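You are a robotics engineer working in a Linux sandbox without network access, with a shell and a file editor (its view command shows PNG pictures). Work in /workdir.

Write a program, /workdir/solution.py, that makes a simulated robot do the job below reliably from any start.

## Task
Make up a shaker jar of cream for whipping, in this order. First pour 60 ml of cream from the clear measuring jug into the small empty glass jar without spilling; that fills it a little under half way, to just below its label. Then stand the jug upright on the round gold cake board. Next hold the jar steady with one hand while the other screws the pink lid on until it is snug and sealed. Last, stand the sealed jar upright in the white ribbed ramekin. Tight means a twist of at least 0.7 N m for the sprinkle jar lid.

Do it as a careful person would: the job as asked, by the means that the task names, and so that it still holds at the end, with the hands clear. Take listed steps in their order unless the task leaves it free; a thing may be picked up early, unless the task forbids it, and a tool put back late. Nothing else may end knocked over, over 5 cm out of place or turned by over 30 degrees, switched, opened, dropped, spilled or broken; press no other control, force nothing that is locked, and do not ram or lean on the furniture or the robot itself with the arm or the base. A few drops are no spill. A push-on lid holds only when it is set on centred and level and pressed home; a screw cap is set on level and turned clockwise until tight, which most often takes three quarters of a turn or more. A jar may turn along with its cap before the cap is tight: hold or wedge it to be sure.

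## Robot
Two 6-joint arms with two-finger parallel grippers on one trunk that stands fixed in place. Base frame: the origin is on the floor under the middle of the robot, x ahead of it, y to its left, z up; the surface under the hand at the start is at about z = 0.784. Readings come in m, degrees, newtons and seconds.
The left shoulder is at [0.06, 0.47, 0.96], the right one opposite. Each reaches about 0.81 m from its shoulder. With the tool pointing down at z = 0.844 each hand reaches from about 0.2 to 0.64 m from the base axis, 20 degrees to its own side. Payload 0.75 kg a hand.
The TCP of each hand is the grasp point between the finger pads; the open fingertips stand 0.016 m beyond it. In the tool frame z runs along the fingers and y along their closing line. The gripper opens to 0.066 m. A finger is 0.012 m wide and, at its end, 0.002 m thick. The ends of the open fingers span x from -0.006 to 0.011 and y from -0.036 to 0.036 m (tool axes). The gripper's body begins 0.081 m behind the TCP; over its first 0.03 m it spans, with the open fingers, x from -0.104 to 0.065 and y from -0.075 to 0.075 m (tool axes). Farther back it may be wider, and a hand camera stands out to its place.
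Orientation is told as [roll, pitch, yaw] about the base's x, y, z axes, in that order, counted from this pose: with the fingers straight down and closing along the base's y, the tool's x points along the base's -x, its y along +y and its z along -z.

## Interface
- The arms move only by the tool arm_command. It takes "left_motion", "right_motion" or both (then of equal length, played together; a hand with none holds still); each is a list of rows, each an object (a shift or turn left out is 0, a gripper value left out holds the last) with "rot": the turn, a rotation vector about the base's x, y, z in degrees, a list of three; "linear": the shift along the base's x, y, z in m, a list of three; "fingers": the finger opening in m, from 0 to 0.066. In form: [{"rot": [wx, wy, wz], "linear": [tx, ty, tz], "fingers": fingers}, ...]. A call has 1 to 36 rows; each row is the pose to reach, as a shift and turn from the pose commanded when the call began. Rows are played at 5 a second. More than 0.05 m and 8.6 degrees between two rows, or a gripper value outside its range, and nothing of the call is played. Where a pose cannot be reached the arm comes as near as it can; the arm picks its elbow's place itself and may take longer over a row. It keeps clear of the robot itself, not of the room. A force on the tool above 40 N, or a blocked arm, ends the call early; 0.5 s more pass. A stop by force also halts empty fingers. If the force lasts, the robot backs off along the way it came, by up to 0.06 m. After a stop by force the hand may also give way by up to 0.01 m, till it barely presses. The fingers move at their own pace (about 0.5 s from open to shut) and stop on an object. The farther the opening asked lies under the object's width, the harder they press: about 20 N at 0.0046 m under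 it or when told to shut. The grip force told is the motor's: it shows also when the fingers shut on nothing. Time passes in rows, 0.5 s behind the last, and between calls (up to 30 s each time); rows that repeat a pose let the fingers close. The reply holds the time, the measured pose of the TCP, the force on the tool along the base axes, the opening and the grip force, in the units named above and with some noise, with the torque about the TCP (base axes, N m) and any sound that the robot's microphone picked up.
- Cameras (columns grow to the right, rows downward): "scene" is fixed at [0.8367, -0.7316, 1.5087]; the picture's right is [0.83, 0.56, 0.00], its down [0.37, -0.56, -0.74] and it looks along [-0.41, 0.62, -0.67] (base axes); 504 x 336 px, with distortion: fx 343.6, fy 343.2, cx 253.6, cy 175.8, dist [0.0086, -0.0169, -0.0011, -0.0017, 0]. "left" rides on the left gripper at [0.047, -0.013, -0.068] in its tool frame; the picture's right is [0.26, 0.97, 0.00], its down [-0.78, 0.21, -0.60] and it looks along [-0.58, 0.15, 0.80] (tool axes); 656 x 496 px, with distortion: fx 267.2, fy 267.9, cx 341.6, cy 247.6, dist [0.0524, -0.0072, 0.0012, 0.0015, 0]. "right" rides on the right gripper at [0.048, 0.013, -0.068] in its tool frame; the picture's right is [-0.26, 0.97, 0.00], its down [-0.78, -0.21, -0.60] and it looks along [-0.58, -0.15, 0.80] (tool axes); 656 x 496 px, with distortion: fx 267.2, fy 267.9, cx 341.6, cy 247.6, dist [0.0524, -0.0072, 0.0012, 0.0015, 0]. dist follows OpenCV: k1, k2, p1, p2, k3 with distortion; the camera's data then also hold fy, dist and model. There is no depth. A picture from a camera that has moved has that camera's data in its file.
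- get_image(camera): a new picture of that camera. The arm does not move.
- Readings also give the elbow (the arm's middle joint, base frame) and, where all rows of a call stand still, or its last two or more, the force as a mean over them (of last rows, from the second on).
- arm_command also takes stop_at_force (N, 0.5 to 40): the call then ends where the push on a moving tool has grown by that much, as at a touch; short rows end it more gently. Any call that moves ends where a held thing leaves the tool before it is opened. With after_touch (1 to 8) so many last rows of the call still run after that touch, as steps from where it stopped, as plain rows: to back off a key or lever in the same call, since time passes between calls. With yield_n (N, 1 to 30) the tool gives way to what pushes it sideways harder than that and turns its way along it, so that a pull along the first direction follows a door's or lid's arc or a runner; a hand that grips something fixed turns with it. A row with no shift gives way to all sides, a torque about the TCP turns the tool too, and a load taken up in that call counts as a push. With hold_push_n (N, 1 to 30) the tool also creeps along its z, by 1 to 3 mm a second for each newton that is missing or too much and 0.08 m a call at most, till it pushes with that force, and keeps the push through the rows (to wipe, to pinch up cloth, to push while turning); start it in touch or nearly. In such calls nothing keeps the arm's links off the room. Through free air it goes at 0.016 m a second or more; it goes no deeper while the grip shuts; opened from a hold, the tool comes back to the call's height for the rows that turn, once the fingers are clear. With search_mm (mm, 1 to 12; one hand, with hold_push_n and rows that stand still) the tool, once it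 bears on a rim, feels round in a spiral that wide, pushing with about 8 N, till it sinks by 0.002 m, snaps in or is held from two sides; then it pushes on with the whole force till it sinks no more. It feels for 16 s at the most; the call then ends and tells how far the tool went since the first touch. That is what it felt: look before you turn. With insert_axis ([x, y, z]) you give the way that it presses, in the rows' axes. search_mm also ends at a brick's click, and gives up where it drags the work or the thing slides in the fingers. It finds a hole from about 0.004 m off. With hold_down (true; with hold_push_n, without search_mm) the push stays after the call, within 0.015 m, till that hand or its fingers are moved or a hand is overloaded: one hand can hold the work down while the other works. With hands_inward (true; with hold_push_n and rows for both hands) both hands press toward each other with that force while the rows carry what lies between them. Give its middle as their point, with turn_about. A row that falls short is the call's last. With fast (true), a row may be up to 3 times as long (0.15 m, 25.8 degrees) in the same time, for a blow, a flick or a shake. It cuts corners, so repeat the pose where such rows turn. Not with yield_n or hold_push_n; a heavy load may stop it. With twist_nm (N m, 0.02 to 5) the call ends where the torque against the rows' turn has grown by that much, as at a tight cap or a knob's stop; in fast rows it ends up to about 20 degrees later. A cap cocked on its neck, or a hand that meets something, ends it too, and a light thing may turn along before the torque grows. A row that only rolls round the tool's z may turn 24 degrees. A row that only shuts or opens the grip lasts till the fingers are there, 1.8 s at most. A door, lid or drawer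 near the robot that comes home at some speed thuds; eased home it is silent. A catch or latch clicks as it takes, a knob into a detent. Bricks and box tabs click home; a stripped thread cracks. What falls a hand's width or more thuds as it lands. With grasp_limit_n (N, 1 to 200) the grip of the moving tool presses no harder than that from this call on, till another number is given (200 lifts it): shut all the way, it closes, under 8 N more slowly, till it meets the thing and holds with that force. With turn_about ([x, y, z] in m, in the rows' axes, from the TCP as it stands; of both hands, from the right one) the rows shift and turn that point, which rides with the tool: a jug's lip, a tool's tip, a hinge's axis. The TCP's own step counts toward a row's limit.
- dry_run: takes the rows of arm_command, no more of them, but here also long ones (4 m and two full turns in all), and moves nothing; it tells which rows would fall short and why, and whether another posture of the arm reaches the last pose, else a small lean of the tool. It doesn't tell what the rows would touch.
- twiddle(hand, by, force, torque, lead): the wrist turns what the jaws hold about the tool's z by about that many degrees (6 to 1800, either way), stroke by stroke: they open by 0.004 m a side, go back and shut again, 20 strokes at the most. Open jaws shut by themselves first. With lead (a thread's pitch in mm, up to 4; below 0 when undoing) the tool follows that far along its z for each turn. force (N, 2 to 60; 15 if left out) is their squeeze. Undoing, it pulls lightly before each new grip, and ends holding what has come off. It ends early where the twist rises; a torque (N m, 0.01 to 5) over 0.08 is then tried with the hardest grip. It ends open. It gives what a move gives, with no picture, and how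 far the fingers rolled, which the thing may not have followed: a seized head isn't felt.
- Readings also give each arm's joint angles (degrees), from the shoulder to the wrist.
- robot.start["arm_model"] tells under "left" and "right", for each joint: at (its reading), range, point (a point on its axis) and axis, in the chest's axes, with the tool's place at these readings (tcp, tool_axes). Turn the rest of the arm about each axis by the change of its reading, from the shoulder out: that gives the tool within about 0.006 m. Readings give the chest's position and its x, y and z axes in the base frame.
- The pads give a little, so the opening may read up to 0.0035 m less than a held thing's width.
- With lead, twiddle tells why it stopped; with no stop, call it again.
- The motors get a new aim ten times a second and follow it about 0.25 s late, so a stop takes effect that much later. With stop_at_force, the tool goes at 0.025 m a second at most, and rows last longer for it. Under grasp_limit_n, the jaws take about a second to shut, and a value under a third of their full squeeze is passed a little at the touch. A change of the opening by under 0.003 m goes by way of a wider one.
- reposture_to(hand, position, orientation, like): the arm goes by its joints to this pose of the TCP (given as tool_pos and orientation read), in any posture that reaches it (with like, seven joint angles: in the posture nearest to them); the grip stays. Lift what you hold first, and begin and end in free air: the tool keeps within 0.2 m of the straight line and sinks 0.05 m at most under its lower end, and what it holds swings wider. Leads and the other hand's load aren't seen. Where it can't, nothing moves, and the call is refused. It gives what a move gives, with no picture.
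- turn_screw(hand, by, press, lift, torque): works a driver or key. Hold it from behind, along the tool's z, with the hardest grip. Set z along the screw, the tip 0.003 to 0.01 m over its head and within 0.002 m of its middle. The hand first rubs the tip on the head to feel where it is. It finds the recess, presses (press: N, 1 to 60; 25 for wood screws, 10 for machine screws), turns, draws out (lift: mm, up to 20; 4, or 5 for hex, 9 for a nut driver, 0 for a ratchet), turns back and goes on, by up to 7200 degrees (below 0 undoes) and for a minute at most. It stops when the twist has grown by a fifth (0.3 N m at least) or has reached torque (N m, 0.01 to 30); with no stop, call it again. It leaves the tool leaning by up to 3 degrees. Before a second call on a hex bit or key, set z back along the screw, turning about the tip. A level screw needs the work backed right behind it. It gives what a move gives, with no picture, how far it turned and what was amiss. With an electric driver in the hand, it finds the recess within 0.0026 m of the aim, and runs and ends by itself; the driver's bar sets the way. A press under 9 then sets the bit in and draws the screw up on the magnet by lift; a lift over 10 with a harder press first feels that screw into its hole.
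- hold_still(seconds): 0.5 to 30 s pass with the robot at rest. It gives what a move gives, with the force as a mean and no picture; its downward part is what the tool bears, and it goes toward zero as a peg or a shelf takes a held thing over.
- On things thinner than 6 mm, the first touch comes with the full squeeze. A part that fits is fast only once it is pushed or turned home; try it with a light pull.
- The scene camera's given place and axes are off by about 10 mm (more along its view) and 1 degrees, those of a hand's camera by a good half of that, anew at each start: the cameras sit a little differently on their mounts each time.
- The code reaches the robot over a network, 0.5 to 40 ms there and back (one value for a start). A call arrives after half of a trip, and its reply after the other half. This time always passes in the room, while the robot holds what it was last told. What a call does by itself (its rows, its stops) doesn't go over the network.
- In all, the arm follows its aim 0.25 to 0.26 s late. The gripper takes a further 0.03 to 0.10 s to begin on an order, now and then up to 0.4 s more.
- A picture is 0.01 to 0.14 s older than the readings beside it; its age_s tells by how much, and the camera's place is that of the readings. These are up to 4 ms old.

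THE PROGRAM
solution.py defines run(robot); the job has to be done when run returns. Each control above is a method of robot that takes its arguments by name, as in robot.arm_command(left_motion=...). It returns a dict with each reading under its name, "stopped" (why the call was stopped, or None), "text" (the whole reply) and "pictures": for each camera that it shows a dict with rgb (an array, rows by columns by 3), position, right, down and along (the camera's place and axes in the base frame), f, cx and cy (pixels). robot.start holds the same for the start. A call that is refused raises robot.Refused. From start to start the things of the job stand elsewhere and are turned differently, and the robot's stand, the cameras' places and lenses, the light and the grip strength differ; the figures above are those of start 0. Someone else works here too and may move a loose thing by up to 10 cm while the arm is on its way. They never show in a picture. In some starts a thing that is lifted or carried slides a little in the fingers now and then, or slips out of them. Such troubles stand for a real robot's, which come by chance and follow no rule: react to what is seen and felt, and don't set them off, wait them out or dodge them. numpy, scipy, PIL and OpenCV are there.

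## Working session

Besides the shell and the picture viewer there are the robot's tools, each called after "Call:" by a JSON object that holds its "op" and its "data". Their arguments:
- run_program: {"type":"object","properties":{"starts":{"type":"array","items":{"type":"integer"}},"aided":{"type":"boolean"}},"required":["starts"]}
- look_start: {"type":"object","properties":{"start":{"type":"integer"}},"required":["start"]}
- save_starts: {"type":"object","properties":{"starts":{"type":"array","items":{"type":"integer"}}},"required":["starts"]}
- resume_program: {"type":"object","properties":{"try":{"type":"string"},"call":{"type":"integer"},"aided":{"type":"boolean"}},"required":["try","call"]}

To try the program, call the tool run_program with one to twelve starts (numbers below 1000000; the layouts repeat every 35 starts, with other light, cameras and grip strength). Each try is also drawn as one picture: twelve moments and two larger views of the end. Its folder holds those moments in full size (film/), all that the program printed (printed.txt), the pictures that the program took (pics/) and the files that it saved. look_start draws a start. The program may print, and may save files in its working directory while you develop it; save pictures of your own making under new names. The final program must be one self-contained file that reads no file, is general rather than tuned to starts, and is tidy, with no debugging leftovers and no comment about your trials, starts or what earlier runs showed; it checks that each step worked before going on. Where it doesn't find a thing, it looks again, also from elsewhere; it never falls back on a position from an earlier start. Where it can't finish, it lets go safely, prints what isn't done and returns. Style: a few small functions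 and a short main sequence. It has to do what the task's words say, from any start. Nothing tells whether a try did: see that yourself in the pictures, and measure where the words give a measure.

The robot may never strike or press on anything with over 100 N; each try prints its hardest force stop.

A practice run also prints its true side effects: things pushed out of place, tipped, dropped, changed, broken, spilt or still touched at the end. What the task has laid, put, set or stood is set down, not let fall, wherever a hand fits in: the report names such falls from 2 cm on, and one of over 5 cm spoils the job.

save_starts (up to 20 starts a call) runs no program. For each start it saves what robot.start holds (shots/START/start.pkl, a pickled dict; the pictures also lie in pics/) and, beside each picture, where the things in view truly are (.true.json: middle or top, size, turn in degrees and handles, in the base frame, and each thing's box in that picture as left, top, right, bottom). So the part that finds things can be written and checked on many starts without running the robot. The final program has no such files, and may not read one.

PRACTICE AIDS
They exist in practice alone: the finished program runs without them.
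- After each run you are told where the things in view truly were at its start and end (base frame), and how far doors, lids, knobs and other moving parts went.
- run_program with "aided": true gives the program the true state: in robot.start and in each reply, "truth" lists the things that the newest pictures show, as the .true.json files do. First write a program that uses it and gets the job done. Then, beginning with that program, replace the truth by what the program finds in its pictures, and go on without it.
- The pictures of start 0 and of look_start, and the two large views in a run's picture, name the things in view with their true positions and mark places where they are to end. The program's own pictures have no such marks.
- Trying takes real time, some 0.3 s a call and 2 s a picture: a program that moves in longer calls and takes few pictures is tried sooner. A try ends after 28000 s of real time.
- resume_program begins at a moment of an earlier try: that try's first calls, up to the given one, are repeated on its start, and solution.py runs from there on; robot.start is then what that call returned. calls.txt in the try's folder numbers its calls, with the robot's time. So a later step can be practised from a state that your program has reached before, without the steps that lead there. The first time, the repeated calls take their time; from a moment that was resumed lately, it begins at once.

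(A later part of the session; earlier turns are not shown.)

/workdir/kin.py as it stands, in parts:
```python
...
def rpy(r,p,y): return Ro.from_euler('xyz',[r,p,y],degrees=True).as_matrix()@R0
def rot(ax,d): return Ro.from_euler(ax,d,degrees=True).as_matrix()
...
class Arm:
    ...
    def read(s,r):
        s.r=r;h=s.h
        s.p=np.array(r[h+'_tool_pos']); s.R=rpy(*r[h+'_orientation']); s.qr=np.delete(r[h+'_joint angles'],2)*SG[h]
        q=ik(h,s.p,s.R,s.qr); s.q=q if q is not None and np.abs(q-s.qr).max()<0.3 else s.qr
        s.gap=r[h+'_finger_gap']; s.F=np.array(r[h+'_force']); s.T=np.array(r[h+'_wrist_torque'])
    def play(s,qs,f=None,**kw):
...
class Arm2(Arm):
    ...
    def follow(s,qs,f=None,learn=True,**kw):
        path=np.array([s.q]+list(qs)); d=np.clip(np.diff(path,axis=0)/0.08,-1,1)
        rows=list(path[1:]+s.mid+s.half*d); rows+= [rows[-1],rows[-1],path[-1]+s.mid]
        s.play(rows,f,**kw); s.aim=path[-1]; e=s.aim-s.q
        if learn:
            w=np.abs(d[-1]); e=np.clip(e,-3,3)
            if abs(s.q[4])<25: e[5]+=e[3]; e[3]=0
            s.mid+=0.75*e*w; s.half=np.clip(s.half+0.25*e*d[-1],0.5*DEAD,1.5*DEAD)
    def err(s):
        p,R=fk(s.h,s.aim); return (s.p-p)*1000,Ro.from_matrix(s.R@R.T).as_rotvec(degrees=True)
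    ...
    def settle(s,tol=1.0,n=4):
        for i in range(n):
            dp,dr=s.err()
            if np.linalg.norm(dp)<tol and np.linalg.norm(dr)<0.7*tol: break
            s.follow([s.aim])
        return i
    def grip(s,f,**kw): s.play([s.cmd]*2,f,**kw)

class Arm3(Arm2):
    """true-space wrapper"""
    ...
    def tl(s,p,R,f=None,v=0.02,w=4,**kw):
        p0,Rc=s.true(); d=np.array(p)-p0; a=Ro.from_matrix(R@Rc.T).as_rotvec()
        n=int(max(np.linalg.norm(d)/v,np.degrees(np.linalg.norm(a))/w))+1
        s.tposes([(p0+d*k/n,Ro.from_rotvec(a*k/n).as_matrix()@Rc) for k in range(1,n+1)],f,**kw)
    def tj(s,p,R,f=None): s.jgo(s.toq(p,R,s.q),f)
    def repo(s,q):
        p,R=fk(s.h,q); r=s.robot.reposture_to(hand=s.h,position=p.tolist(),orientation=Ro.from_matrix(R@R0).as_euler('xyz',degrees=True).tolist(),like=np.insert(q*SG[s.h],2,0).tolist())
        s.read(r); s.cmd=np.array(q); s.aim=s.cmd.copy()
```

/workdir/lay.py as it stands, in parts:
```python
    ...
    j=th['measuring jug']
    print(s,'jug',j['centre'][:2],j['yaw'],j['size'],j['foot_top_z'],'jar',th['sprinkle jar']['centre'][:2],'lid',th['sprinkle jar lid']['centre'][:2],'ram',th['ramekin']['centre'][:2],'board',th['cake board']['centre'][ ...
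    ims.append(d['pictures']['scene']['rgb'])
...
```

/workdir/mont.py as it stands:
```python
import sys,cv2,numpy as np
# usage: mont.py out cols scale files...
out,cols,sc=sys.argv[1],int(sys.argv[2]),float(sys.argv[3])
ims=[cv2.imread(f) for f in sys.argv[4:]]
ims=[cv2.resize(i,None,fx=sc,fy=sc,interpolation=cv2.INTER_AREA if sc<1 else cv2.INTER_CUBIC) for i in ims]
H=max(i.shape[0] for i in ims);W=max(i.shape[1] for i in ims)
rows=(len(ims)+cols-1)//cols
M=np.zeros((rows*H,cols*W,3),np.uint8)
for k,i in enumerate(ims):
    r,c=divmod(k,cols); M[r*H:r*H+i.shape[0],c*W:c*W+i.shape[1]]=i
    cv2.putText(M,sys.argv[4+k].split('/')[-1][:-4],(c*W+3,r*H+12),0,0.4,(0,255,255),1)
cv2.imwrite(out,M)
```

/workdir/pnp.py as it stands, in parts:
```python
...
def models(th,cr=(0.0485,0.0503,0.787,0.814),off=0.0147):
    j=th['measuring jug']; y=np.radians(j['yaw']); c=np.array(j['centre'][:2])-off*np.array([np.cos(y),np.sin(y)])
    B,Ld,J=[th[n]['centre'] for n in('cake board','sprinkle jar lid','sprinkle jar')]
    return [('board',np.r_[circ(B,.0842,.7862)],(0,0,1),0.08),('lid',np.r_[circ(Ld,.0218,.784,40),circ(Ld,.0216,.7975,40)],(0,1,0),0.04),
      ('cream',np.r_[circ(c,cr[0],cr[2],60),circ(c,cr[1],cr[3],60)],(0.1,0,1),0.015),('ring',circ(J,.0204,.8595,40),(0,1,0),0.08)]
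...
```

View /workdir/tmp/a.png

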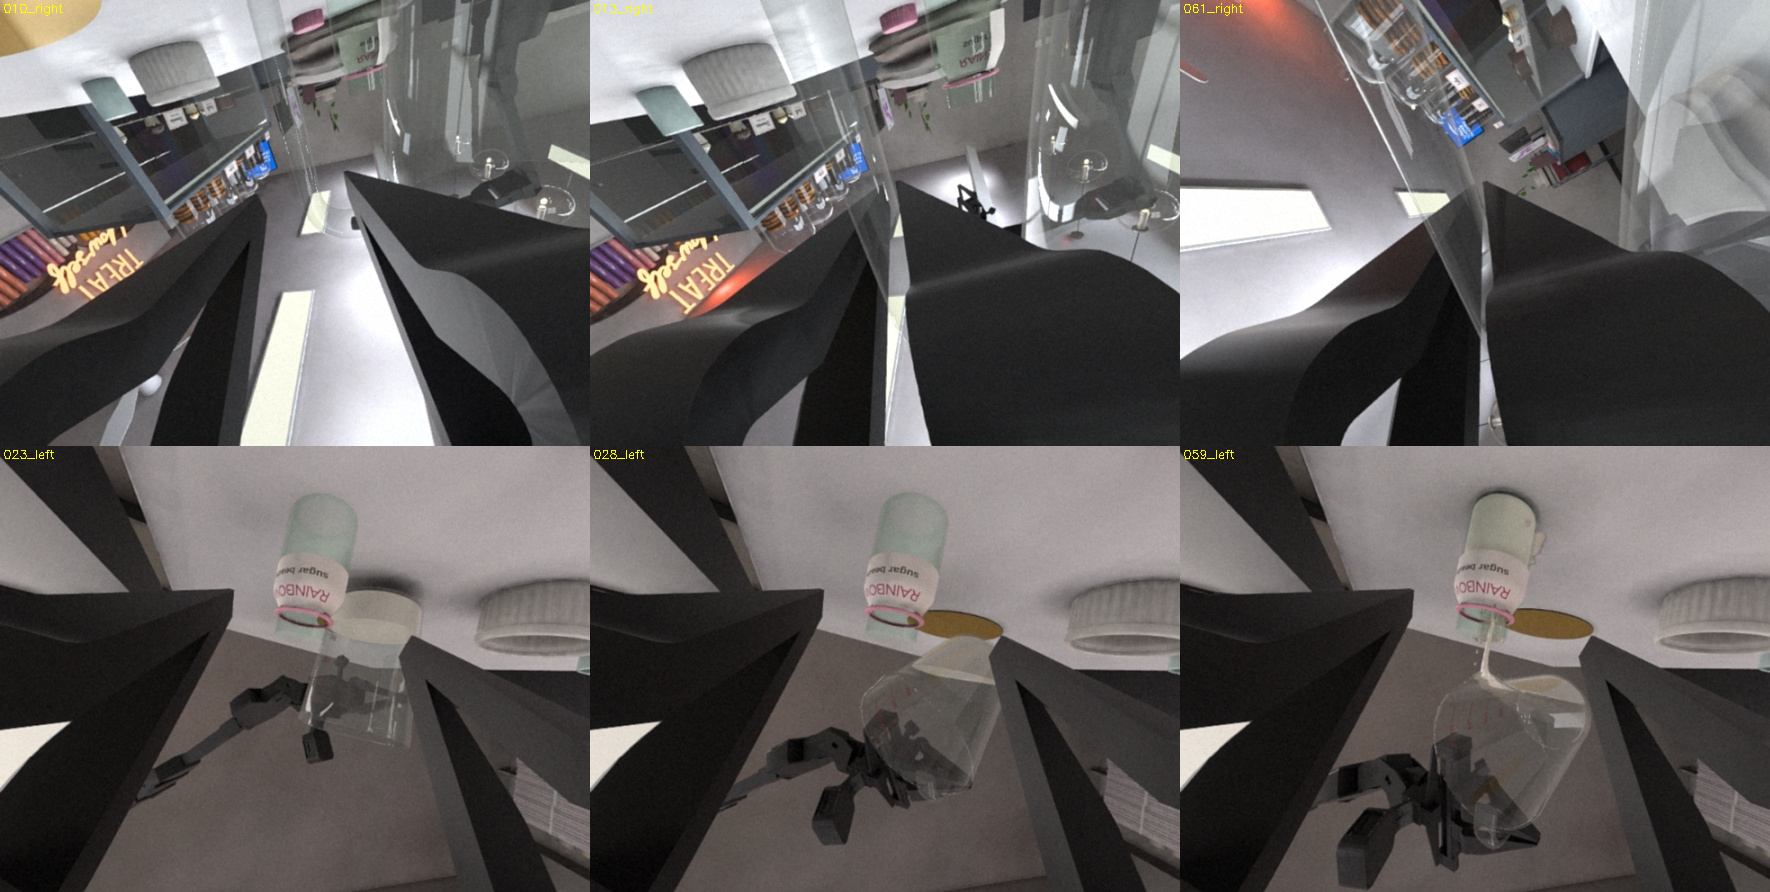

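```bash
cd /workdir/runs/011_start41/pics && python - <<'E'
import cv2,glob,numpy as np
fs=sorted(glob.glob('*left.png'))[2:]
ims=[cv2.resize(cv2.convertScaleAbs(cv2.imread(f)[30:340,270:470][::-1,::-1],alpha=1.4),None,fx=1.8,fy=1.8,interpolation=cv2.INTER_CUBIC) for f in [fs[i] for i in (1,2,3,4,5,6,7,9,11,13)]]
cv2.imwrite('/workdir/tmp/a.png',np.vstack([np.hstack(ims[:5]),np.hstack(ims[5:])]))
E
```

```text
(no output)
```

View /workdir/tmp/a.png

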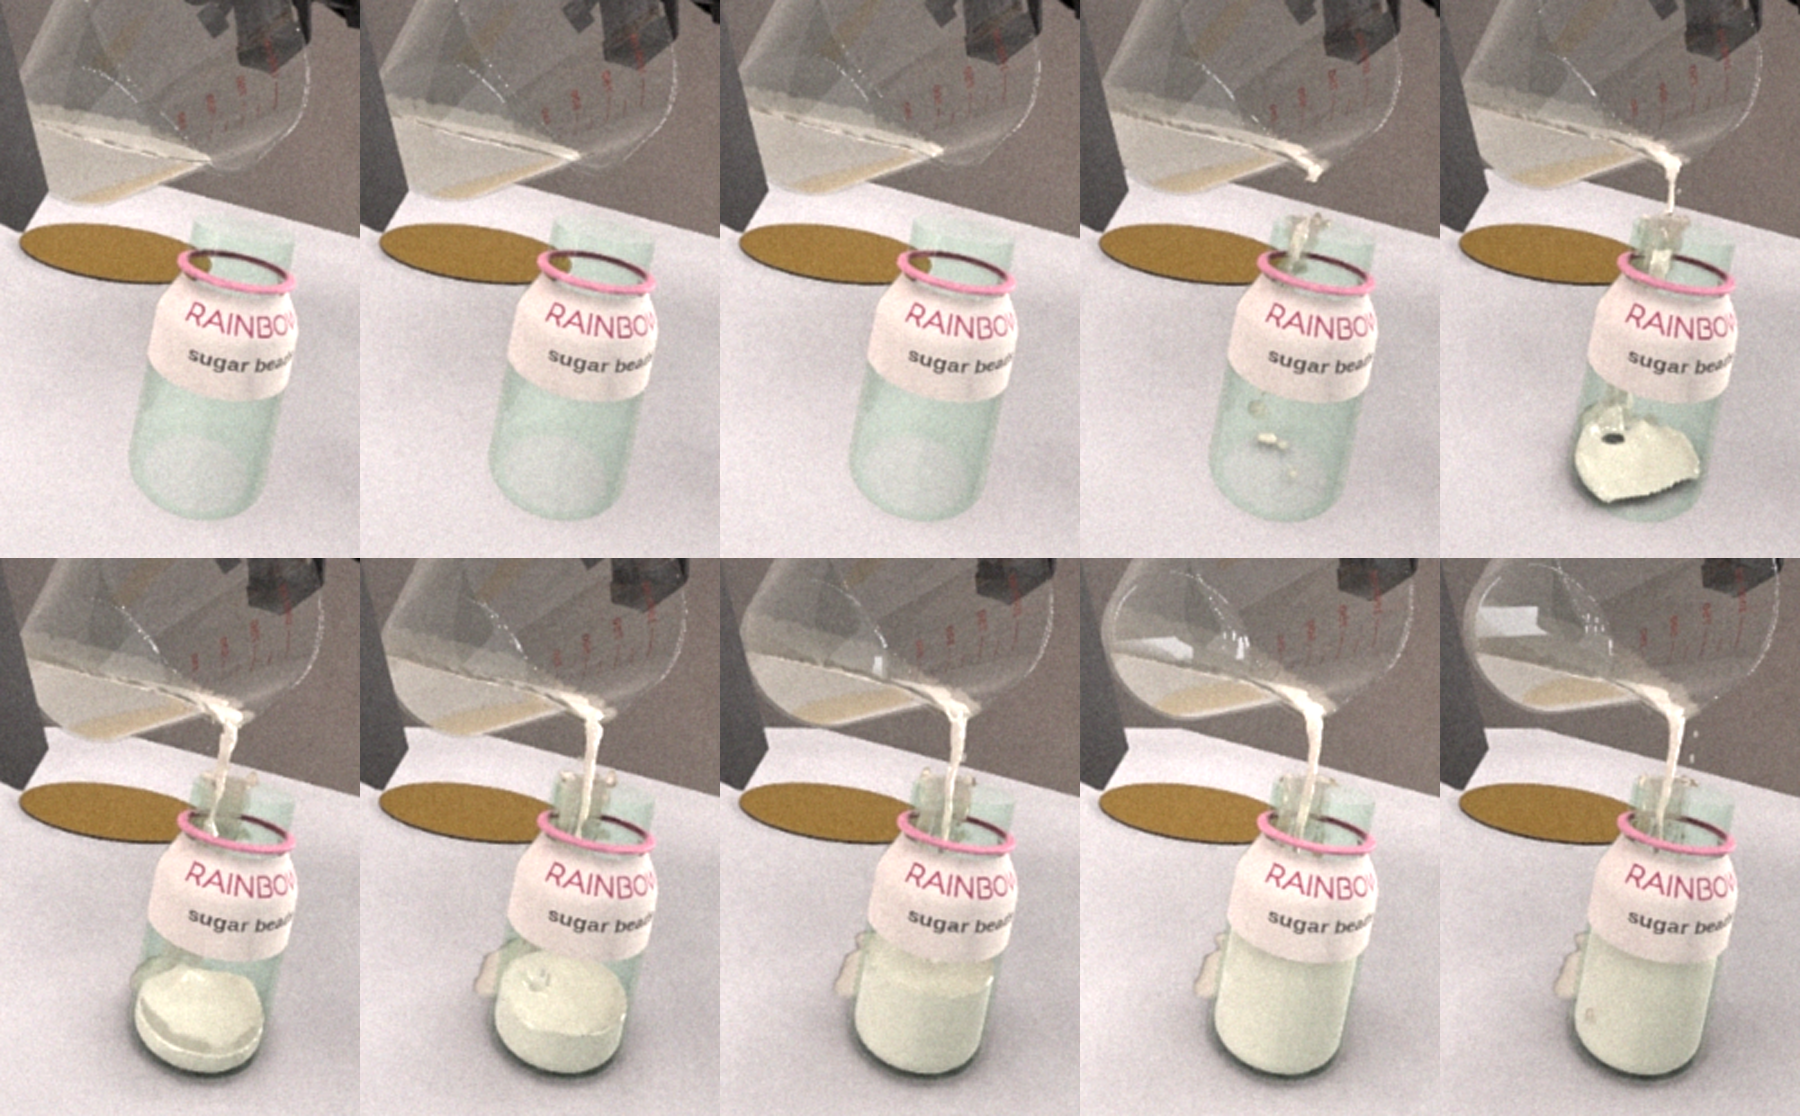

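```bash
cd /workdir && cat > solution.py <<'E'
import sys; sys.path.insert(0,'/workdir')
from kin import *
import pickle
np.set_printoptions(suppress=True,linewidth=250,precision=1)
def U(a): return np.array([np.cos(np.radians(a)),np.sin(np.radians(a)),0])
def run(robot):
    cal=pickle.load(open('/workdir/tmp/cal_41.pkl','rb')); log=[]
    a=Arm3(robot,'right',cal['right']); l=Arm3(robot,'left',cal['left']); sys.stdout=open('o.txt','w',buffering=1)
    def th(n='measuring jug'): return [t for t in max(a.r,l.r,key=lambda r:r['clock'])['truth'] if t['name']==n][0]
    def show(t,x): 
        j=th('sprinkle jar'); d=th('sprinkle jar lid'); print(t,x.r['clock'],*x.err(),'gap',x.gap,x.F,x.T[2],'jar',j['centre'],j['yaw'],j['tilt'],'lid',d['centre'],d['yaw'],d['tilt'],{k:v for k,v in d.items() if k not in('size','box','name','centre','yaw','tilt','foot_top_z')})
    def pic(h,tag):
        g=robot.get_image(camera=h); log.append((h,tag,a.q,l.q,g))
    robot.get_image(camera='scene'); a.repo(a.q); l.repo(np.array([0,-20,90,0,90,0.]))
    jar=np.array(th('sprinkle jar')['centre']); jar[2]=.784
    j=th(); yaw=j['yaw']; u=U(yaw); c=np.array(j['centre'])-0.0147*u; c[2]=.784
    R=rpy(0,5-90,yaw+90); p=c+u*0.0955+[0,0,.095]+0.013*R[:,2]; back=p-R[:,2]*0.06
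    a.tj(back+[0,0,.12],R,0.032); a.tl(back,R); a.settle(2,2)
    a.tl(p,R,v=0.01,learn=False); a.grip(0); m=a.mid.copy()
    a.tl(p+[0,0,0.03],R,v=0.005)
    b=np.array(th('cake board')['centre']); D=rot('z',-35); p2=b+D@(p-c); R2=D@R
    a.tl(p2+[0,0,.03],R2,v=.012); a.tl(p2+[0,0,.001],R2,v=.004,learn=False); print(th()); a.mid=m; a.follow([a.aim],learn=False); print(th(),a.err()); a.grip(0.032); a.tl(p2-R2[:,2]*.07,R2,v=.01); print(th())
    a.tl(p2-R2[:,2]*.1+[0,0,.05],R2)
    R=rpy(0,12-90,75); p=jar+[0,0,.054]-.003*R[:,2]; back=p-.07*U(75)
    a.tj(back+[0,0,.06],R,.066); a.tl(back+[0,0,.004],R,v=.01); a.settle(); pic('right','jar'); print(a.q)
    a.tl(p,R,v=.008,learn=False); show('at jar',a); a.grip(0); show('jar held',a); pic('right','held')
    lid=np.array(th('sprinkle jar lid')['centre']); lid[2]=.784+.0185
    R=rpy(0,0,75); l.tj(lid+[0,0,.12],R,.06); l.tl(lid+[0,0,.03],R); l.settle(); pic('left','lid'); l.tl(lid,R,v=.005,learn=False); show('at lid',l); l.grip(0); show('lid held',l)
    l.tl(lid+[0,0,.11],R); show('up',l); pic('left','lidup'); R=rpy(0,0,75+45); top=jar+[0,0,.093+.0185]
    l.tl(top+[0,0,.015],R); l.settle(.7); show('above',l); pic('right','above'); pic('left','above');pic('scene','above'); print(l.q)
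    for dz in (8,4,0,-3,-6,-9,-12):
        l.tl(top+[0,0,dz/1000],R,v=.003,learn=False); show(dz,l)
    pic('right','on'); pic('scene','on')
    for s in range(5):
        for k in range(6):
            l.aim=l.aim+[0,0,0,0,0,15]; l.play([l.cmd+[0,0,0,0,0,7.5],l.cmd+[0,0,0,0,0,15]],twist_nm=0.9); show('  turn',l)
            if l.r['stopped']: break
        print('holder',a.read(l.r),*a.err())
        if l.r['stopped']: break
        l.grip(.056); l.aim=l.aim-[0,0,0,0,0,90]; l.play([l.cmd-[0,0,0,0,0,18*k] for k in range(1,6)]); l.grip(0); show('regrip',l)
    pic('scene','end'); pic('right','end'); pic('left','end'); print(l.r['text'])
    pickle.dump(log,open('log.pkl','wb'))
E
```

```text
(no output)
```

Call:
{"op": "run_program", "data": {"starts": [41], "aided": true}}

```text
start 41: the program ran to its end; ended at 134 s after 99 calls; force stops 0; side effects: bead jar tipped; bead jar is still touched; bead jar/cap is still touched; picture: runs/012_start41/film.png
truly, at the start (base frame, m): measuring jug middle [0.292, -0.104, 0.856], turned -8.0 degrees; sprinkle jar middle [0.336, 0.073, 0.83], turned -134.0 degrees; cake board middle [0.525, -0.127, 0.785], turned -34.0 degrees; ramekin middle [0.558, 0.105, 0.807], turned 123.0 degrees; sprinkle jar lid middle [0.4, 0.215, 0.791], turned -90.0 degrees; bundled apron middle [0.368, 0.452, 0.844], turned -82.0 degrees; bundled apron middle [0.37, 0.465, 0.806], turned -90.0 degrees
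truly, at the end (base frame, m): measuring jug middle [0.52, -0.068, 0.859], turned -83.0 degrees; sprinkle jar middle [0.338, 0.028, 0.833], turned 119.0 degrees; cake board middle [0.525, -0.127, 0.785], turned -34.0 degrees; ramekin middle [0.558, 0.105, 0.807], turned 123.0 degrees; sprinkle jar lid middle [0.349, 0.062, 0.856], turned -51.0 degrees; candle cup middle [0.68, 0.115, 0.806], turned -90.0 degrees; bundled apron middle [0.368, 0.452, 0.844], turned -82.0 degrees; bundled apron middle [0.37, 0.465, 0.806], turned -90.0 degrees
```

```bash
cd /workdir && cat runs/012_start41/o.txt; ls runs/012_start41/pics/ | grep png | tr '\n' ' '
```

```text
{'name': 'measuring jug', 'centre': [0.538, -0.139, 0.861], 'size': [0.173, 0.12, 0.145], 'yaw': -44.0, 'tilt': 2, 'foot_top_z': [0.785, 0.937], 'handles': [[0.596, -0.195, 0.87]]}
{'name': 'measuring jug', 'centre': [0.538, -0.139, 0.859], 'size': [0.173, 0.12, 0.145], 'yaw': -45.0, 'tilt': 0, 'foot_top_z': [0.786, 0.932], 'handles': [[0.595, -0.196, 0.866]]} (array([ 4. , -1.5,  5.2]), array([ 1.5,  0.7, -0.8]))
{'name': 'measuring jug', 'centre': [0.539, -0.139, 0.859], 'size': [0.173, 0.12, 0.145], 'yaw': -45.0, 'tilt': 0, 'foot_top_z': [0.786, 0.931], 'handles': [[0.595, -0.196, 0.866]]}
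[ 55.   38.1 118.5 -28.  -57.    9.8]
at jar 45.2 [ 1.5 -1.8 -0. ] [-0.   0.2 -0.3] gap 0.0657 [ 1.1  0.2 -0.7] 0.06 jar [0.336, 0.073, 0.83] -134.0 0 lid [0.4, 0.215, 0.791] -90.0 0 {}
jar held 46.8 [ 0.8 -1.5 -0. ] [-0.   0.2 -0.3] gap 0.0503 [ 1.2  0.5 -1. ] 0.05 jar [0.337, 0.073, 0.83] -134.0 1 lid [0.4, 0.215, 0.791] -90.0 0 {}
at lid 60.9 [ 0.2 -0.7 -1.6] [-0.1 -0.1 -0.1] gap 0.0601 [ 1.7 -2.  -1.8] 0.02 jar [0.337, 0.072, 0.83] -134.0 1 lid [0.4, 0.215, 0.791] -90.0 0 {}
lid held 62.0 [ 0.2 -0.6 -1.5] [-0.1 -0.1 -0.2] gap 0.0426 [ 2.2 -2.5  0.3] -0.04 jar [0.337, 0.072, 0.83] -134.0 1 lid [0.4, 0.215, 0.791] -90.0 0 {}
up 64.4 [-0.5 -0.1 -2.9] [ 0.2  0.3 -0.1] gap 0.0426 [ 3.8 -3.2 -0.2] 0.04 jar [0.337, 0.072, 0.83] -134.0 1 lid [0.4, 0.215, 0.9] -90.0 1 {}
above 73.2 [ 0.1 -0.4  1.1] [-0.1  0.1  0.1] gap 0.0419 [-5.5  8.3 -5. ] -0.06 jar [0.337, 0.072, 0.83] -134.0 1 lid [0.336, 0.074, 0.902] -34.0 0 {}
[ -55.    30.3   74.6    2.7   78.3 -170.4]
8 74.9 [ 0.7 -0.4  1.7] [-0.3 -0.2  0.1] gap 0.0419 [-0.7  0.4 -2.3] -0.01 jar [0.337, 0.072, 0.83] -134.0 1 lid [0.337, 0.074, 0.896] -34.0 0 {}
4 76.4 [0.2 0.  0.8] [-0.2 -0.1 -0.1] gap 0.0419 [ 2.9 -4.9  0.5] -0.01 jar [0.337, 0.072, 0.83] -134.0 1 lid [0.336, 0.074, 0.891] -34.0 0 {}
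0 78.0 [ 0.6 -0.6  1.1] [-0.3 -0.2  0.2] gap 0.0419 [ 7.4 -9.9  1.6] 0.09 jar [0.337, 0.072, 0.831] -134.0 1 lid [0.337, 0.074, 0.888] -34.0 0 {}
-3 79.5 [-0.3 -0.7  1. ] [-0.3 -0.2  0.1] gap 0.0419 [ 1.8 -1.6 -0.8] -0.03 jar [0.336, 0.073, 0.83] -134.0 1 lid [0.336, 0.074, 0.884] -34.0 0 {}
-6 81.0 [ 0.2 -0.9  0.3] [-0.1 -0.1  0.2] gap 0.0419 [-6.4  9.6 -5.1] -0.01 jar [0.336, 0.073, 0.83] -134.0 1 lid [0.336, 0.074, 0.88] -34.0 0 {}
-9 82.5 [ 0.5 -1.5  0.7] [-0.3 -0.2 -0. ] gap 0.0419 [ 5.7 -8.1  0.6] 0.0 jar [0.336, 0.073, 0.831] -134.0 1 lid [0.337, 0.073, 0.878] -34.0 0 {}
-12 84.0 [ 0.7 -2.   1.5] [-0.5 -0.3  0.1] gap 0.0419 [  8.4 -11.8   1.8] 0.02 jar [0.337, 0.072, 0.83] -134.0 0 lid [0.337, 0.072, 0.876] -34.0 0 {}
  turn 85.0 [ 0.5 -2.   1.4] [-0.4 -0.3  0.6] gap 0.0419 [ 6.2 -7.7  1.7] 0.09 jar [0.337, 0.072, 0.83] -134.0 0 lid [0.337, 0.072, 0.876] -48.0 0 {}
  turn 85.9 [ 0.5 -2.1  1.5] [-0.4 -0.3  0.7] gap 0.0419 [-0.8  1.6 -2.2] 0.07 jar [0.337, 0.072, 0.831] -134.0 0 lid [0.337, 0.073, 0.876] -63.0 0 {}
  turn 86.8 [ 0.3 -1.9  1.5] [-0.4 -0.3  0.6] gap 0.0419 [ 1.4 -2.5  0. ] 0.09 jar [0.337, 0.073, 0.831] -134.0 0 lid [0.337, 0.073, 0.876] -78.0 0 {}
  turn 87.7 [ 0.2 -1.9  1.5] [-0.4 -0.3  0.9] gap 0.0419 [ 0.  -0.5 -2.1] 0.0 jar [0.337, 0.073, 0.831] -134.0 0 lid [0.337, 0.073, 0.876] -93.0 0 {}
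  turn 88.6 [-0.1 -1.6  1.4] [-0.3 -0.2  0.4] gap 0.0419 [ 1.1 -1.5 -1. ] 0.03 jar [0.337, 0.073, 0.831] -134.0 0 lid [0.337, 0.073, 0.876] -108.0 0 {}
  turn 89.5 [-0.2 -1.5  1.4] [-0.4 -0.2  0.7] gap 0.0419 [ 2.6 -4.9 -0.8] 0.08 jar [0.337, 0.073, 0.831] -134.0 0 lid [0.337, 0.073, 0.876] -123.0 0 {}
holder None [ 0.8 -1.2  1. ] [-0.1 -0.2 -0.3]
regrip 93.3 [-0.1 -1.4  1.5] [-0.4 -0.1 -0.2] gap 0.0428 [ 1. -3.  0.] 0.0 jar [0.337, 0.073, 0.831] -134.0 1 lid [0.337, 0.072, 0.876] -123.0 1 {}
  turn 94.2 [-0.1 -1.3  1.5] [-0.3 -0.2  0.8] gap 0.0428 [ 0.4 -0.9 -0.5] 0.09 jar [0.337, 0.073, 0.831] -134.0 1 lid [0.336, 0.072, 0.876] -137.0 1 {}
  turn 95.3 [-0.3 -1.1  1.5] [-0.3 -0.1  0.5] gap 0.0428 [-1.3  2.   0.7] 0.05 jar [0.337, 0.073, 0.832] -134.0 1 lid [0.336, 0.072, 0.876] -152.0 1 {}
  turn 96.2 [-0.3 -1.1  1.5] [-0.3 -0.1  0.8] gap 0.0428 [ 0.7 -1.   0.1] 0.1 jar [0.337, 0.073, 0.832] -134.0 1 lid [0.336, 0.073, 0.876] -167.0 1 {}
  turn 97.2 [-0.1 -1.1  1.6] [-0.2 -0.1  0.8] gap 0.0428 [-1.3  1.8  0.5] 0.06 jar [0.337, 0.073, 0.832] -134.0 1 lid [0.336, 0.073, 0.876] 178.0 1 {}
  turn 98.1 [-0.1 -0.9  1.6] [-0.2 -0.1  0.5] gap 0.0428 [-0.1  2.2 -0.4] 0.12 jar [0.337, 0.073, 0.832] -134.0 1 lid [0.336, 0.073, 0.876] 163.0 1 {}
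  turn 99.0 [-0.1 -0.7  1.6] [-0.1 -0.2  0.9] gap 0.0428 [-1.5  2.6  0.2] 0.07 jar [0.337, 0.073, 0.832] -134.0 1 lid [0.336, 0.073, 0.876] 148.0 1 {}
holder None [ 0.4 -0.8  2.1] [ 0.1 -0.5 -0.1]
regrip 103.2 [-0.7 -1.4  1.8] [-0.3  0.   0.1] gap 0.0426 [ 1.9 -2.3 -0.7] -0.01 jar [0.338, 0.072, 0.833] -133.0 3 lid [0.338, 0.069, 0.877] 149.0 3 {}
  turn 104.2 [-0.4 -1.1  1.7] [-0.3 -0.1  0.8] gap 0.0426 [ 5.3 -7.1  2.7] 0.15 jar [0.338, 0.071, 0.833] -133.0 4 lid [0.337, 0.069, 0.876] 135.0 4 {}
  turn 105.1 [-0.2 -0.8  1.9] [-0.2 -0.   0.7] gap 0.0426 [ 0.   0.6 -0.2] 0.12 jar [0.338, 0.071, 0.833] -134.0 4 lid [0.336, 0.069, 0.876] 120.0 4 {}
  turn 106.0 [-0.3 -0.5  2. ] [-0.2 -0.1  1. ] gap 0.0426 [-1.7  2.6 -0.1] 0.1 jar [0.337, 0.071, 0.834] -134.0 4 lid [0.335, 0.069, 0.876] 105.0 4 {}
  turn 106.9 [ 0.1 -0.3  1.8] [-0.2 -0.1  1.1] gap 0.0426 [ 2.6 -2.7  0.7] 0.17 jar [0.337, 0.071, 0.834] -135.0 4 lid [0.335, 0.07, 0.876] 90.0 4 {}
  turn 107.8 [ 0.3 -0.1  1.9] [-0.  -0.1  1.6] gap 0.0426 [-5.2  7.9 -0.1] 0.27 jar [0.336, 0.071, 0.834] -135.0 3 lid [0.334, 0.071, 0.876] 76.0 3 {}
  turn 108.7 [-0.6 -1.6  2.1] [-0.4 -0.1  2.1] gap 0.0426 [ 5.9 -9.5 -0.9] 0.41 jar [0.334, 0.069, 0.834] -141.0 2 lid [0.333, 0.07, 0.877] 61.0 3 {}
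holder None [-1.2 -0.   2.6] [ 0.1 -0.8  0.3]
regrip 112.5 [-2.3 -3.7  1.6] [-0.7  0.1 -0.2] gap 0.0425 [ 3.5 -6.6  0. ] -0.05 jar [0.335, 0.068, 0.834] -142.0 2 lid [0.334, 0.07, 0.876] 61.0 2 {}
  turn 113.4 [-3.2 -4.5  1.7] [-0.9  0.3  2.9] gap 0.0425 [-0.5 -1.8 -0.2] 0.66 jar [0.334, 0.067, 0.834] -146.0 2 lid [0.333, 0.069, 0.876] 49.0 2 {}
  turn 114.8 [-4.1 -5.9  2.1] [-1.2  0.2  2.5] gap 0.0425 [-4.3  0.3  0.1] 0.7 jar [0.332, 0.065, 0.834] -155.0 4 lid [0.332, 0.068, 0.877] 35.0 4 {}
  turn 115.7 [-3.  -5.4  2.3] [-1.2 -0.1  4.3] gap 0.042 [-1.7 -2.8 -0.6] 1.08 jar [0.333, 0.064, 0.835] -160.0 6 lid [0.334, 0.068, 0.877] 29.0 6 {}
  turn 116.7 [-3.5 -6.3  2.4] [-1.3 -0.1  3.6] gap 0.042 [ 1.9 -8.7  0.5] 0.94 jar [0.331, 0.062, 0.835] -175.0 7 lid [0.333, 0.067, 0.877] 15.0 7 {}
  turn 117.6 [-3.3 -7.   2.8] [-1.5 -0.   3.5] gap 0.042 [-3.7 -1.7  0.9] 0.85 jar [0.329, 0.061, 0.836] 170.0 8 lid [0.333, 0.066, 0.878] 0.0 8 {}
  turn 118.5 [-3.3 -8.1  3. ] [-1.7 -0.2  3.1] gap 0.042 [  2.9 -10.4   0.5] 0.79 jar [0.328, 0.061, 0.836] 155.0 8 lid [0.332, 0.065, 0.878] -16.0 8 {}
holder None [-4.   2.4  4.3] [ 0.9  1.7 -0.1]
regrip 122.6 [-2.  -4.5  2.3] [-0.9 -0.  -0.1] gap 0.0437 [  4.6 -10.8   1. ] 0.03 jar [0.333, 0.058, 0.836] 154.0 11 lid [0.337, 0.065, 0.878] -17.0 11 {}
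  turn 123.5 [-1.1 -2.6  2.5] [-0.7 -0.2  3. ] gap 0.0432 [ 2.9 -4.8  1.9] 0.58 jar [0.335, 0.057, 0.836] 150.0 11 lid [0.338, 0.064, 0.878] -21.0 11 {}
  turn 125.0 [-1.9 -4.2  2.5] [-1.   0.   1.8] gap 0.043 [-6.9  6.   0.9] 0.48 jar [0.33, 0.051, 0.837] 134.0 16 lid [0.335, 0.062, 0.878] -37.0 16 {}
  turn 126.0 [-1.4 -4.5  2.8] [-1.1 -0.1  2.5] gap 0.0426 [-0.4 -3.4  0.3] 0.68 jar [0.328, 0.047, 0.838] 124.0 19 lid [0.333, 0.06, 0.878] -46.0 19 {}
  turn 127.4 [ 1.  -2.8  3.1] [-0.9 -0.4  3.6] gap 0.0424 [-4.   5.3 -1. ] 0.81 jar [0.326, 0.044, 0.839] 114.0 25 lid [0.333, 0.061, 0.878] -56.0 25 {}
  turn 128.3 [ 3.3 -2.3  3.5] [-1.1 -0.8  3.7] gap 0.0423 [ 5.8 -7.3 -0.5] 0.83 jar [0.323, 0.042, 0.84] 107.0 28 lid [0.331, 0.061, 0.877] -63.0 28 {}
  turn 129.8 [9.7 3.8 3.9] [-0.2 -1.1  0.9] gap 0.0104 [ 7.2 -0.2  2.2] 0.11 jar [0.316, 0.043, 0.839] 114.0 42 lid [0.32, 0.071, 0.87] -55.0 42 {}
holder None [-12.7   3.8   0.8] [-0.3 -1.   2. ]
regrip 133.9 [-3.2 -3.5  6.4] [-0.8  0.1 -0.1] gap 0.0 [ 1.3 -6.   5.4] -0.03 jar [0.338, 0.028, 0.833] 119.0 56 lid [0.349, 0.062, 0.856] -51.0 56 {}
clock: 133.9
left_tool_pos: [0.3401, 0.0776, 0.891]
left_orientation: [-1.7, -3.0, 114.5]
left_force: [1.3, -6.0, 5.4]
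left_mean force: [2.09, -6.42, 4.46]
left_wrist_torque: [0.19, 0.1, -0.03]
left_finger_gap: 0.0
left_grip_force: 18.1
left_joint angles: [55.4, 31.3, 0.0, 77.2, -2.3, 74.2, 170.5]
left_elbow: [0.1769, 0.3001, 1.1849]
right_tool_pos: [0.3311, 0.068, 0.8314]
right_orientation: [-2.3, -76.9, 78.9]
right_force: [5.1, -3.7, -3.9]
right_mean force: [4.02, -2.52, -2.79]
right_wrist_torque: [-0.12, 0.24, -0.07]
right_finger_gap: 0.0417
right_grip_force: 24.0
right_joint angles: [57.1, 45.0, 0.0, 102.5, -26.4, -46.8, 13.6]
right_elbow: [0.1982, -0.2561, 1.13]
left joints allow a turn about the tool's z of: [340.0, 0.0]
chest position: [-0.0001, 0.0, 0.9601]
chest axes: [[1.0, 0.0, 0.0], [0.0, 1.0, 0.0], [0.0, 0.0, 1.0]]
000_left.png 000_right.png 000_scene.png 001_scene.png 026_right.png 030_right.png 039_left.png 044_left.png 051_right.png 052_left.png 053_scene.png 062_right.png 063_scene.png 116_scene.png 117_right.png 118_left.png 
```

```bash
cd /workdir && sed -n '36,58p' runs/012_start41/calls.txt | cut -c1-150; cd runs/012_start41/pics;  python ../../../mont.py /workdir/tmp/a.png 3 0.9 026_right.png 030_right.png 051_right.png 039_left.png 044_left.png 052_left.png 062_right.png 063_scene.png 117_right.png
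```

```text
36 69.2 s arm_command
37 70.5 s arm_command
38 71.8 s arm_command
39 73.2 s arm_command
40 73.2 s get_image
41 73.2 s get_image
42 73.2 s get_image
43 74.9 s arm_command
44 76.4 s arm_command
45 78.0 s arm_command
46 79.5 s arm_command
47 81.0 s arm_command
48 82.5 s arm_command
49 84.0 s arm_command
50 84.0 s get_image
51 84.0 s get_image
52 85.0 s arm_command
53 85.9 s arm_command
54 86.8 s arm_command
55 87.7 s arm_command
56 88.6 s arm_command
57 89.5 s arm_command
58 90.7 s arm_command
```

View /workdir/tmp/a.png

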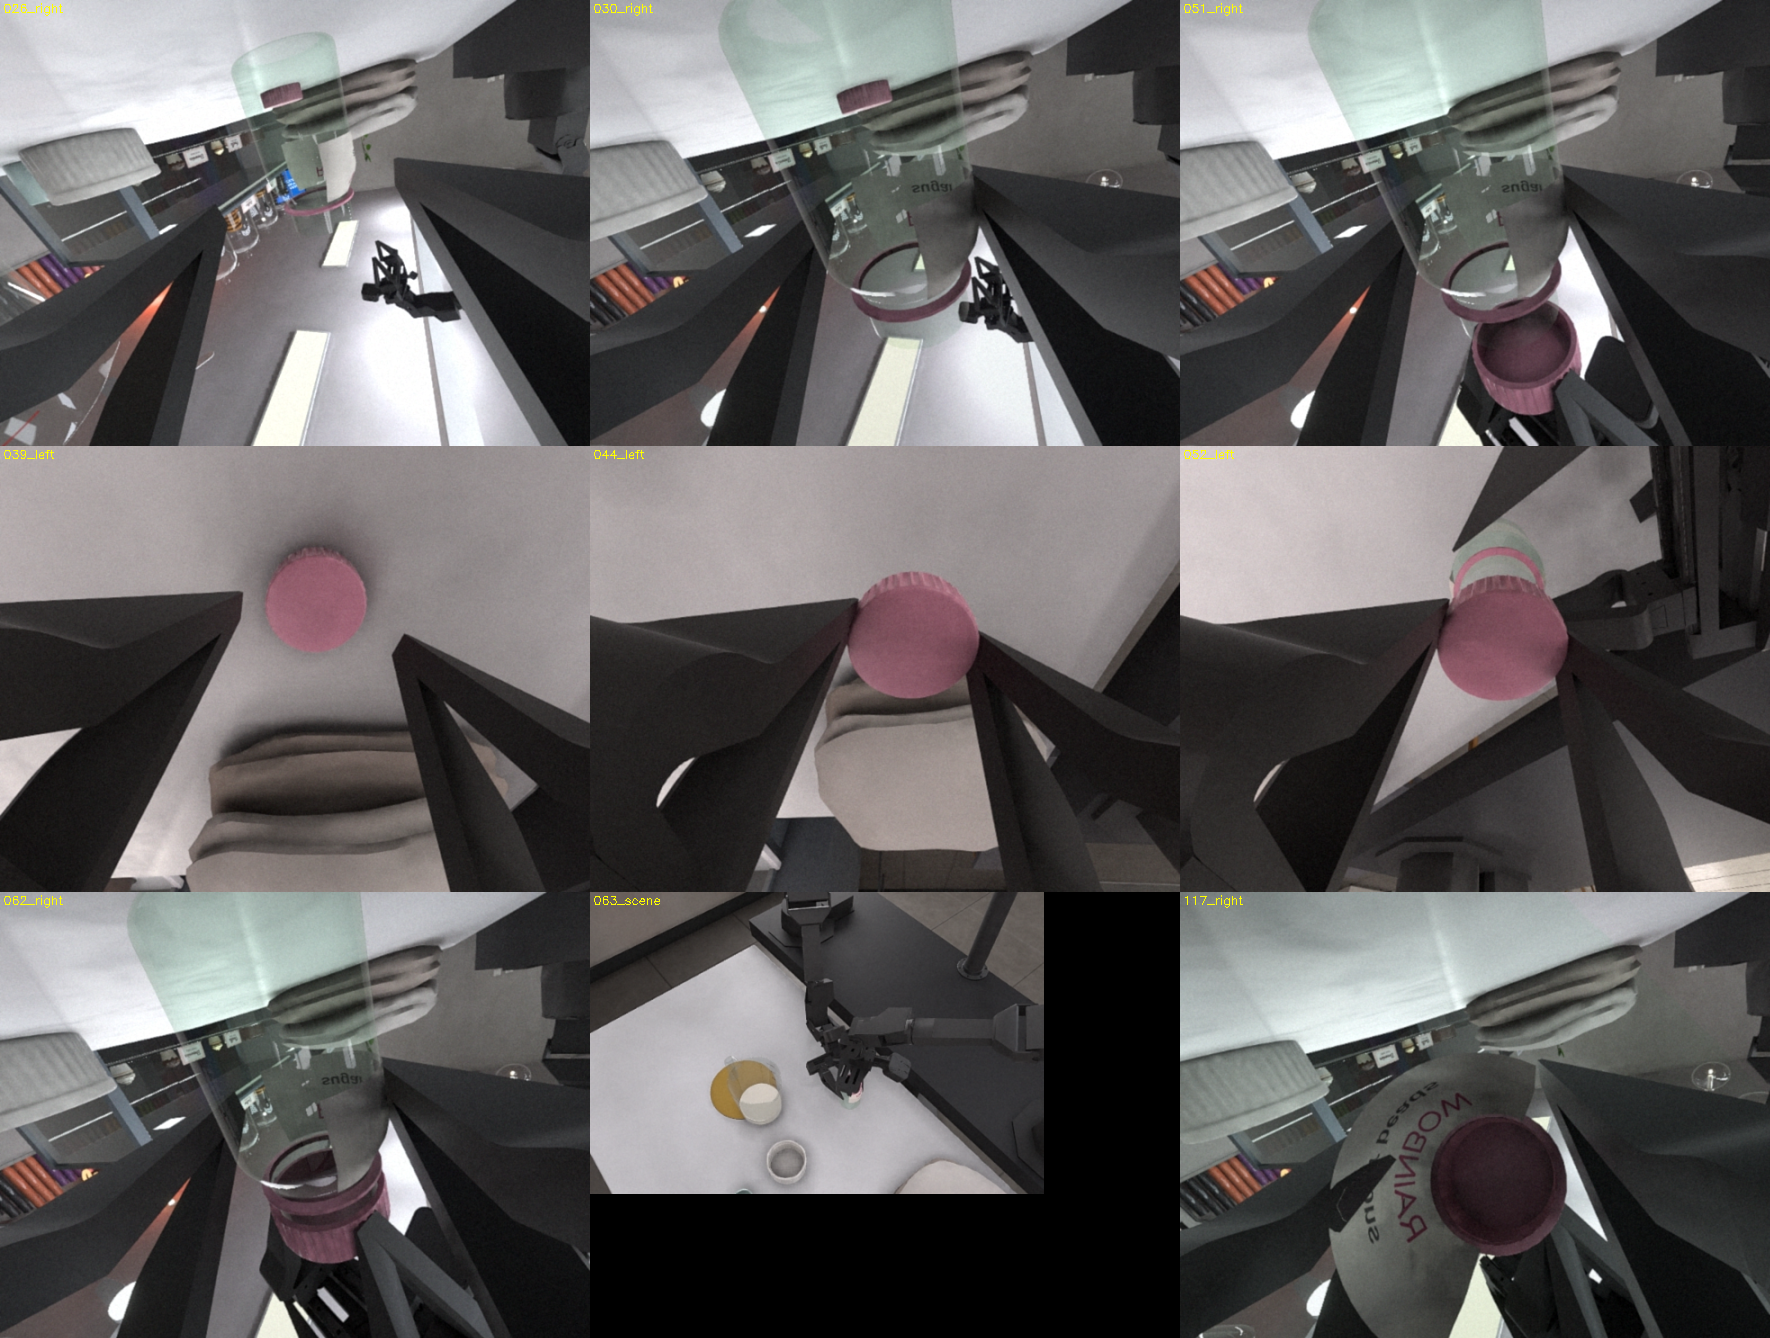

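```bash
cd /workdir && cp solution.py tmp/exp_screw.py && cat > solution.py <<'E'
import sys; sys.path.insert(0,'/workdir')
from kin import *
import pickle
np.set_printoptions(suppress=True,linewidth=250,precision=1)
def run(robot):
    cal=pickle.load(open('/workdir/tmp/cal_41.pkl','rb')); log=[]
    a=Arm3(robot,'right',cal['right']); l=Arm3(robot,'left',cal['left']); sys.stdout=open('o.txt','w',buffering=1)
    def th(n='measuring jug'): return [t for t in l.r['truth'] if t['name']==n][0]
    p0,a0=l.p,a.p
    def show(t,r): 
        l.read(r); a.read(r); x=l
        j=th('sprinkle jar'); d=th('sprinkle jar lid'); print(t,x.r['clock'],(l.p-p0)*1000,(a.p-a0)*1000,round(l.q[5],1),'gap',x.gap,x.F,x.T[2],a.T[2],'jar',j['centre'],j['yaw'],j['tilt'],'lid',d['centre'],(d['yaw']-j['yaw']-100)%-360,[s for s in r['text'].split('\n') if not s.startswith(('left_','right_','chest','clock','stops so')) and 'joints allow' not in s])
    def turn(d,n,**kw): show(f'turn {d}',robot.arm_command(left_motion=[{'rot':(l.R[:,2]*d*k/n).tolist()} for k in range(1,n+1)],**kw))
    def grip(f): show(f'grip {f}',robot.arm_command(left_motion=[{'fingers':f}]*2))
    show('start',robot.start)
    turn(0,5,hold_push_n=8)
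    for s in range(2):
        turn(110,11,hold_push_n=8,twist_nm=.3); grip(.056); turn(-110,6); grip(0)
    turn(90,18,hold_push_n=8,twist_nm=.2)
    for k in range(10):
        turn(4,2,hold_push_n=8)
    grip(.06)
E
```

```text
(no output)
```

Call:
{"op": "resume_program", "data": {"try": "012_start41", "call": 49, "aided": true}}

```text
start 41: the program ran to its end; ended at 114 s after 21 calls; force stops 0; side effects: bead jar is still touched; picture: runs/013_start41/film.png
truly, at the start (base frame, m): measuring jug middle [0.292, -0.104, 0.856], turned -8.0 degrees; sprinkle jar middle [0.336, 0.073, 0.83], turned -134.0 degrees; cake board middle [0.525, -0.127, 0.785], turned -34.0 degrees; ramekin middle [0.558, 0.105, 0.807], turned 123.0 degrees; sprinkle jar lid middle [0.4, 0.215, 0.791], turned -90.0 degrees; bundled apron middle [0.368, 0.452, 0.844], turned -82.0 degrees; bundled apron middle [0.37, 0.465, 0.806], turned -90.0 degrees
truly, at the end (base frame, m): measuring jug middle [0.52, -0.068, 0.859], turned -83.0 degrees; sprinkle jar middle [0.342, 0.063, 0.83], turned -148.0 degrees; cake board middle [0.525, -0.127, 0.785], turned -34.0 degrees; ramekin middle [0.558, 0.105, 0.807], turned 123.0 degrees; sprinkle jar lid middle [0.342, 0.063, 0.873], turned 42.0 degrees; candle cup middle [0.68, 0.115, 0.806], turned -90.0 degrees; bundled apron middle [0.368, 0.452, 0.844], turned -82.0 degrees; bundled apron middle [0.37, 0.465, 0.806], turned -90.0 degrees
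```

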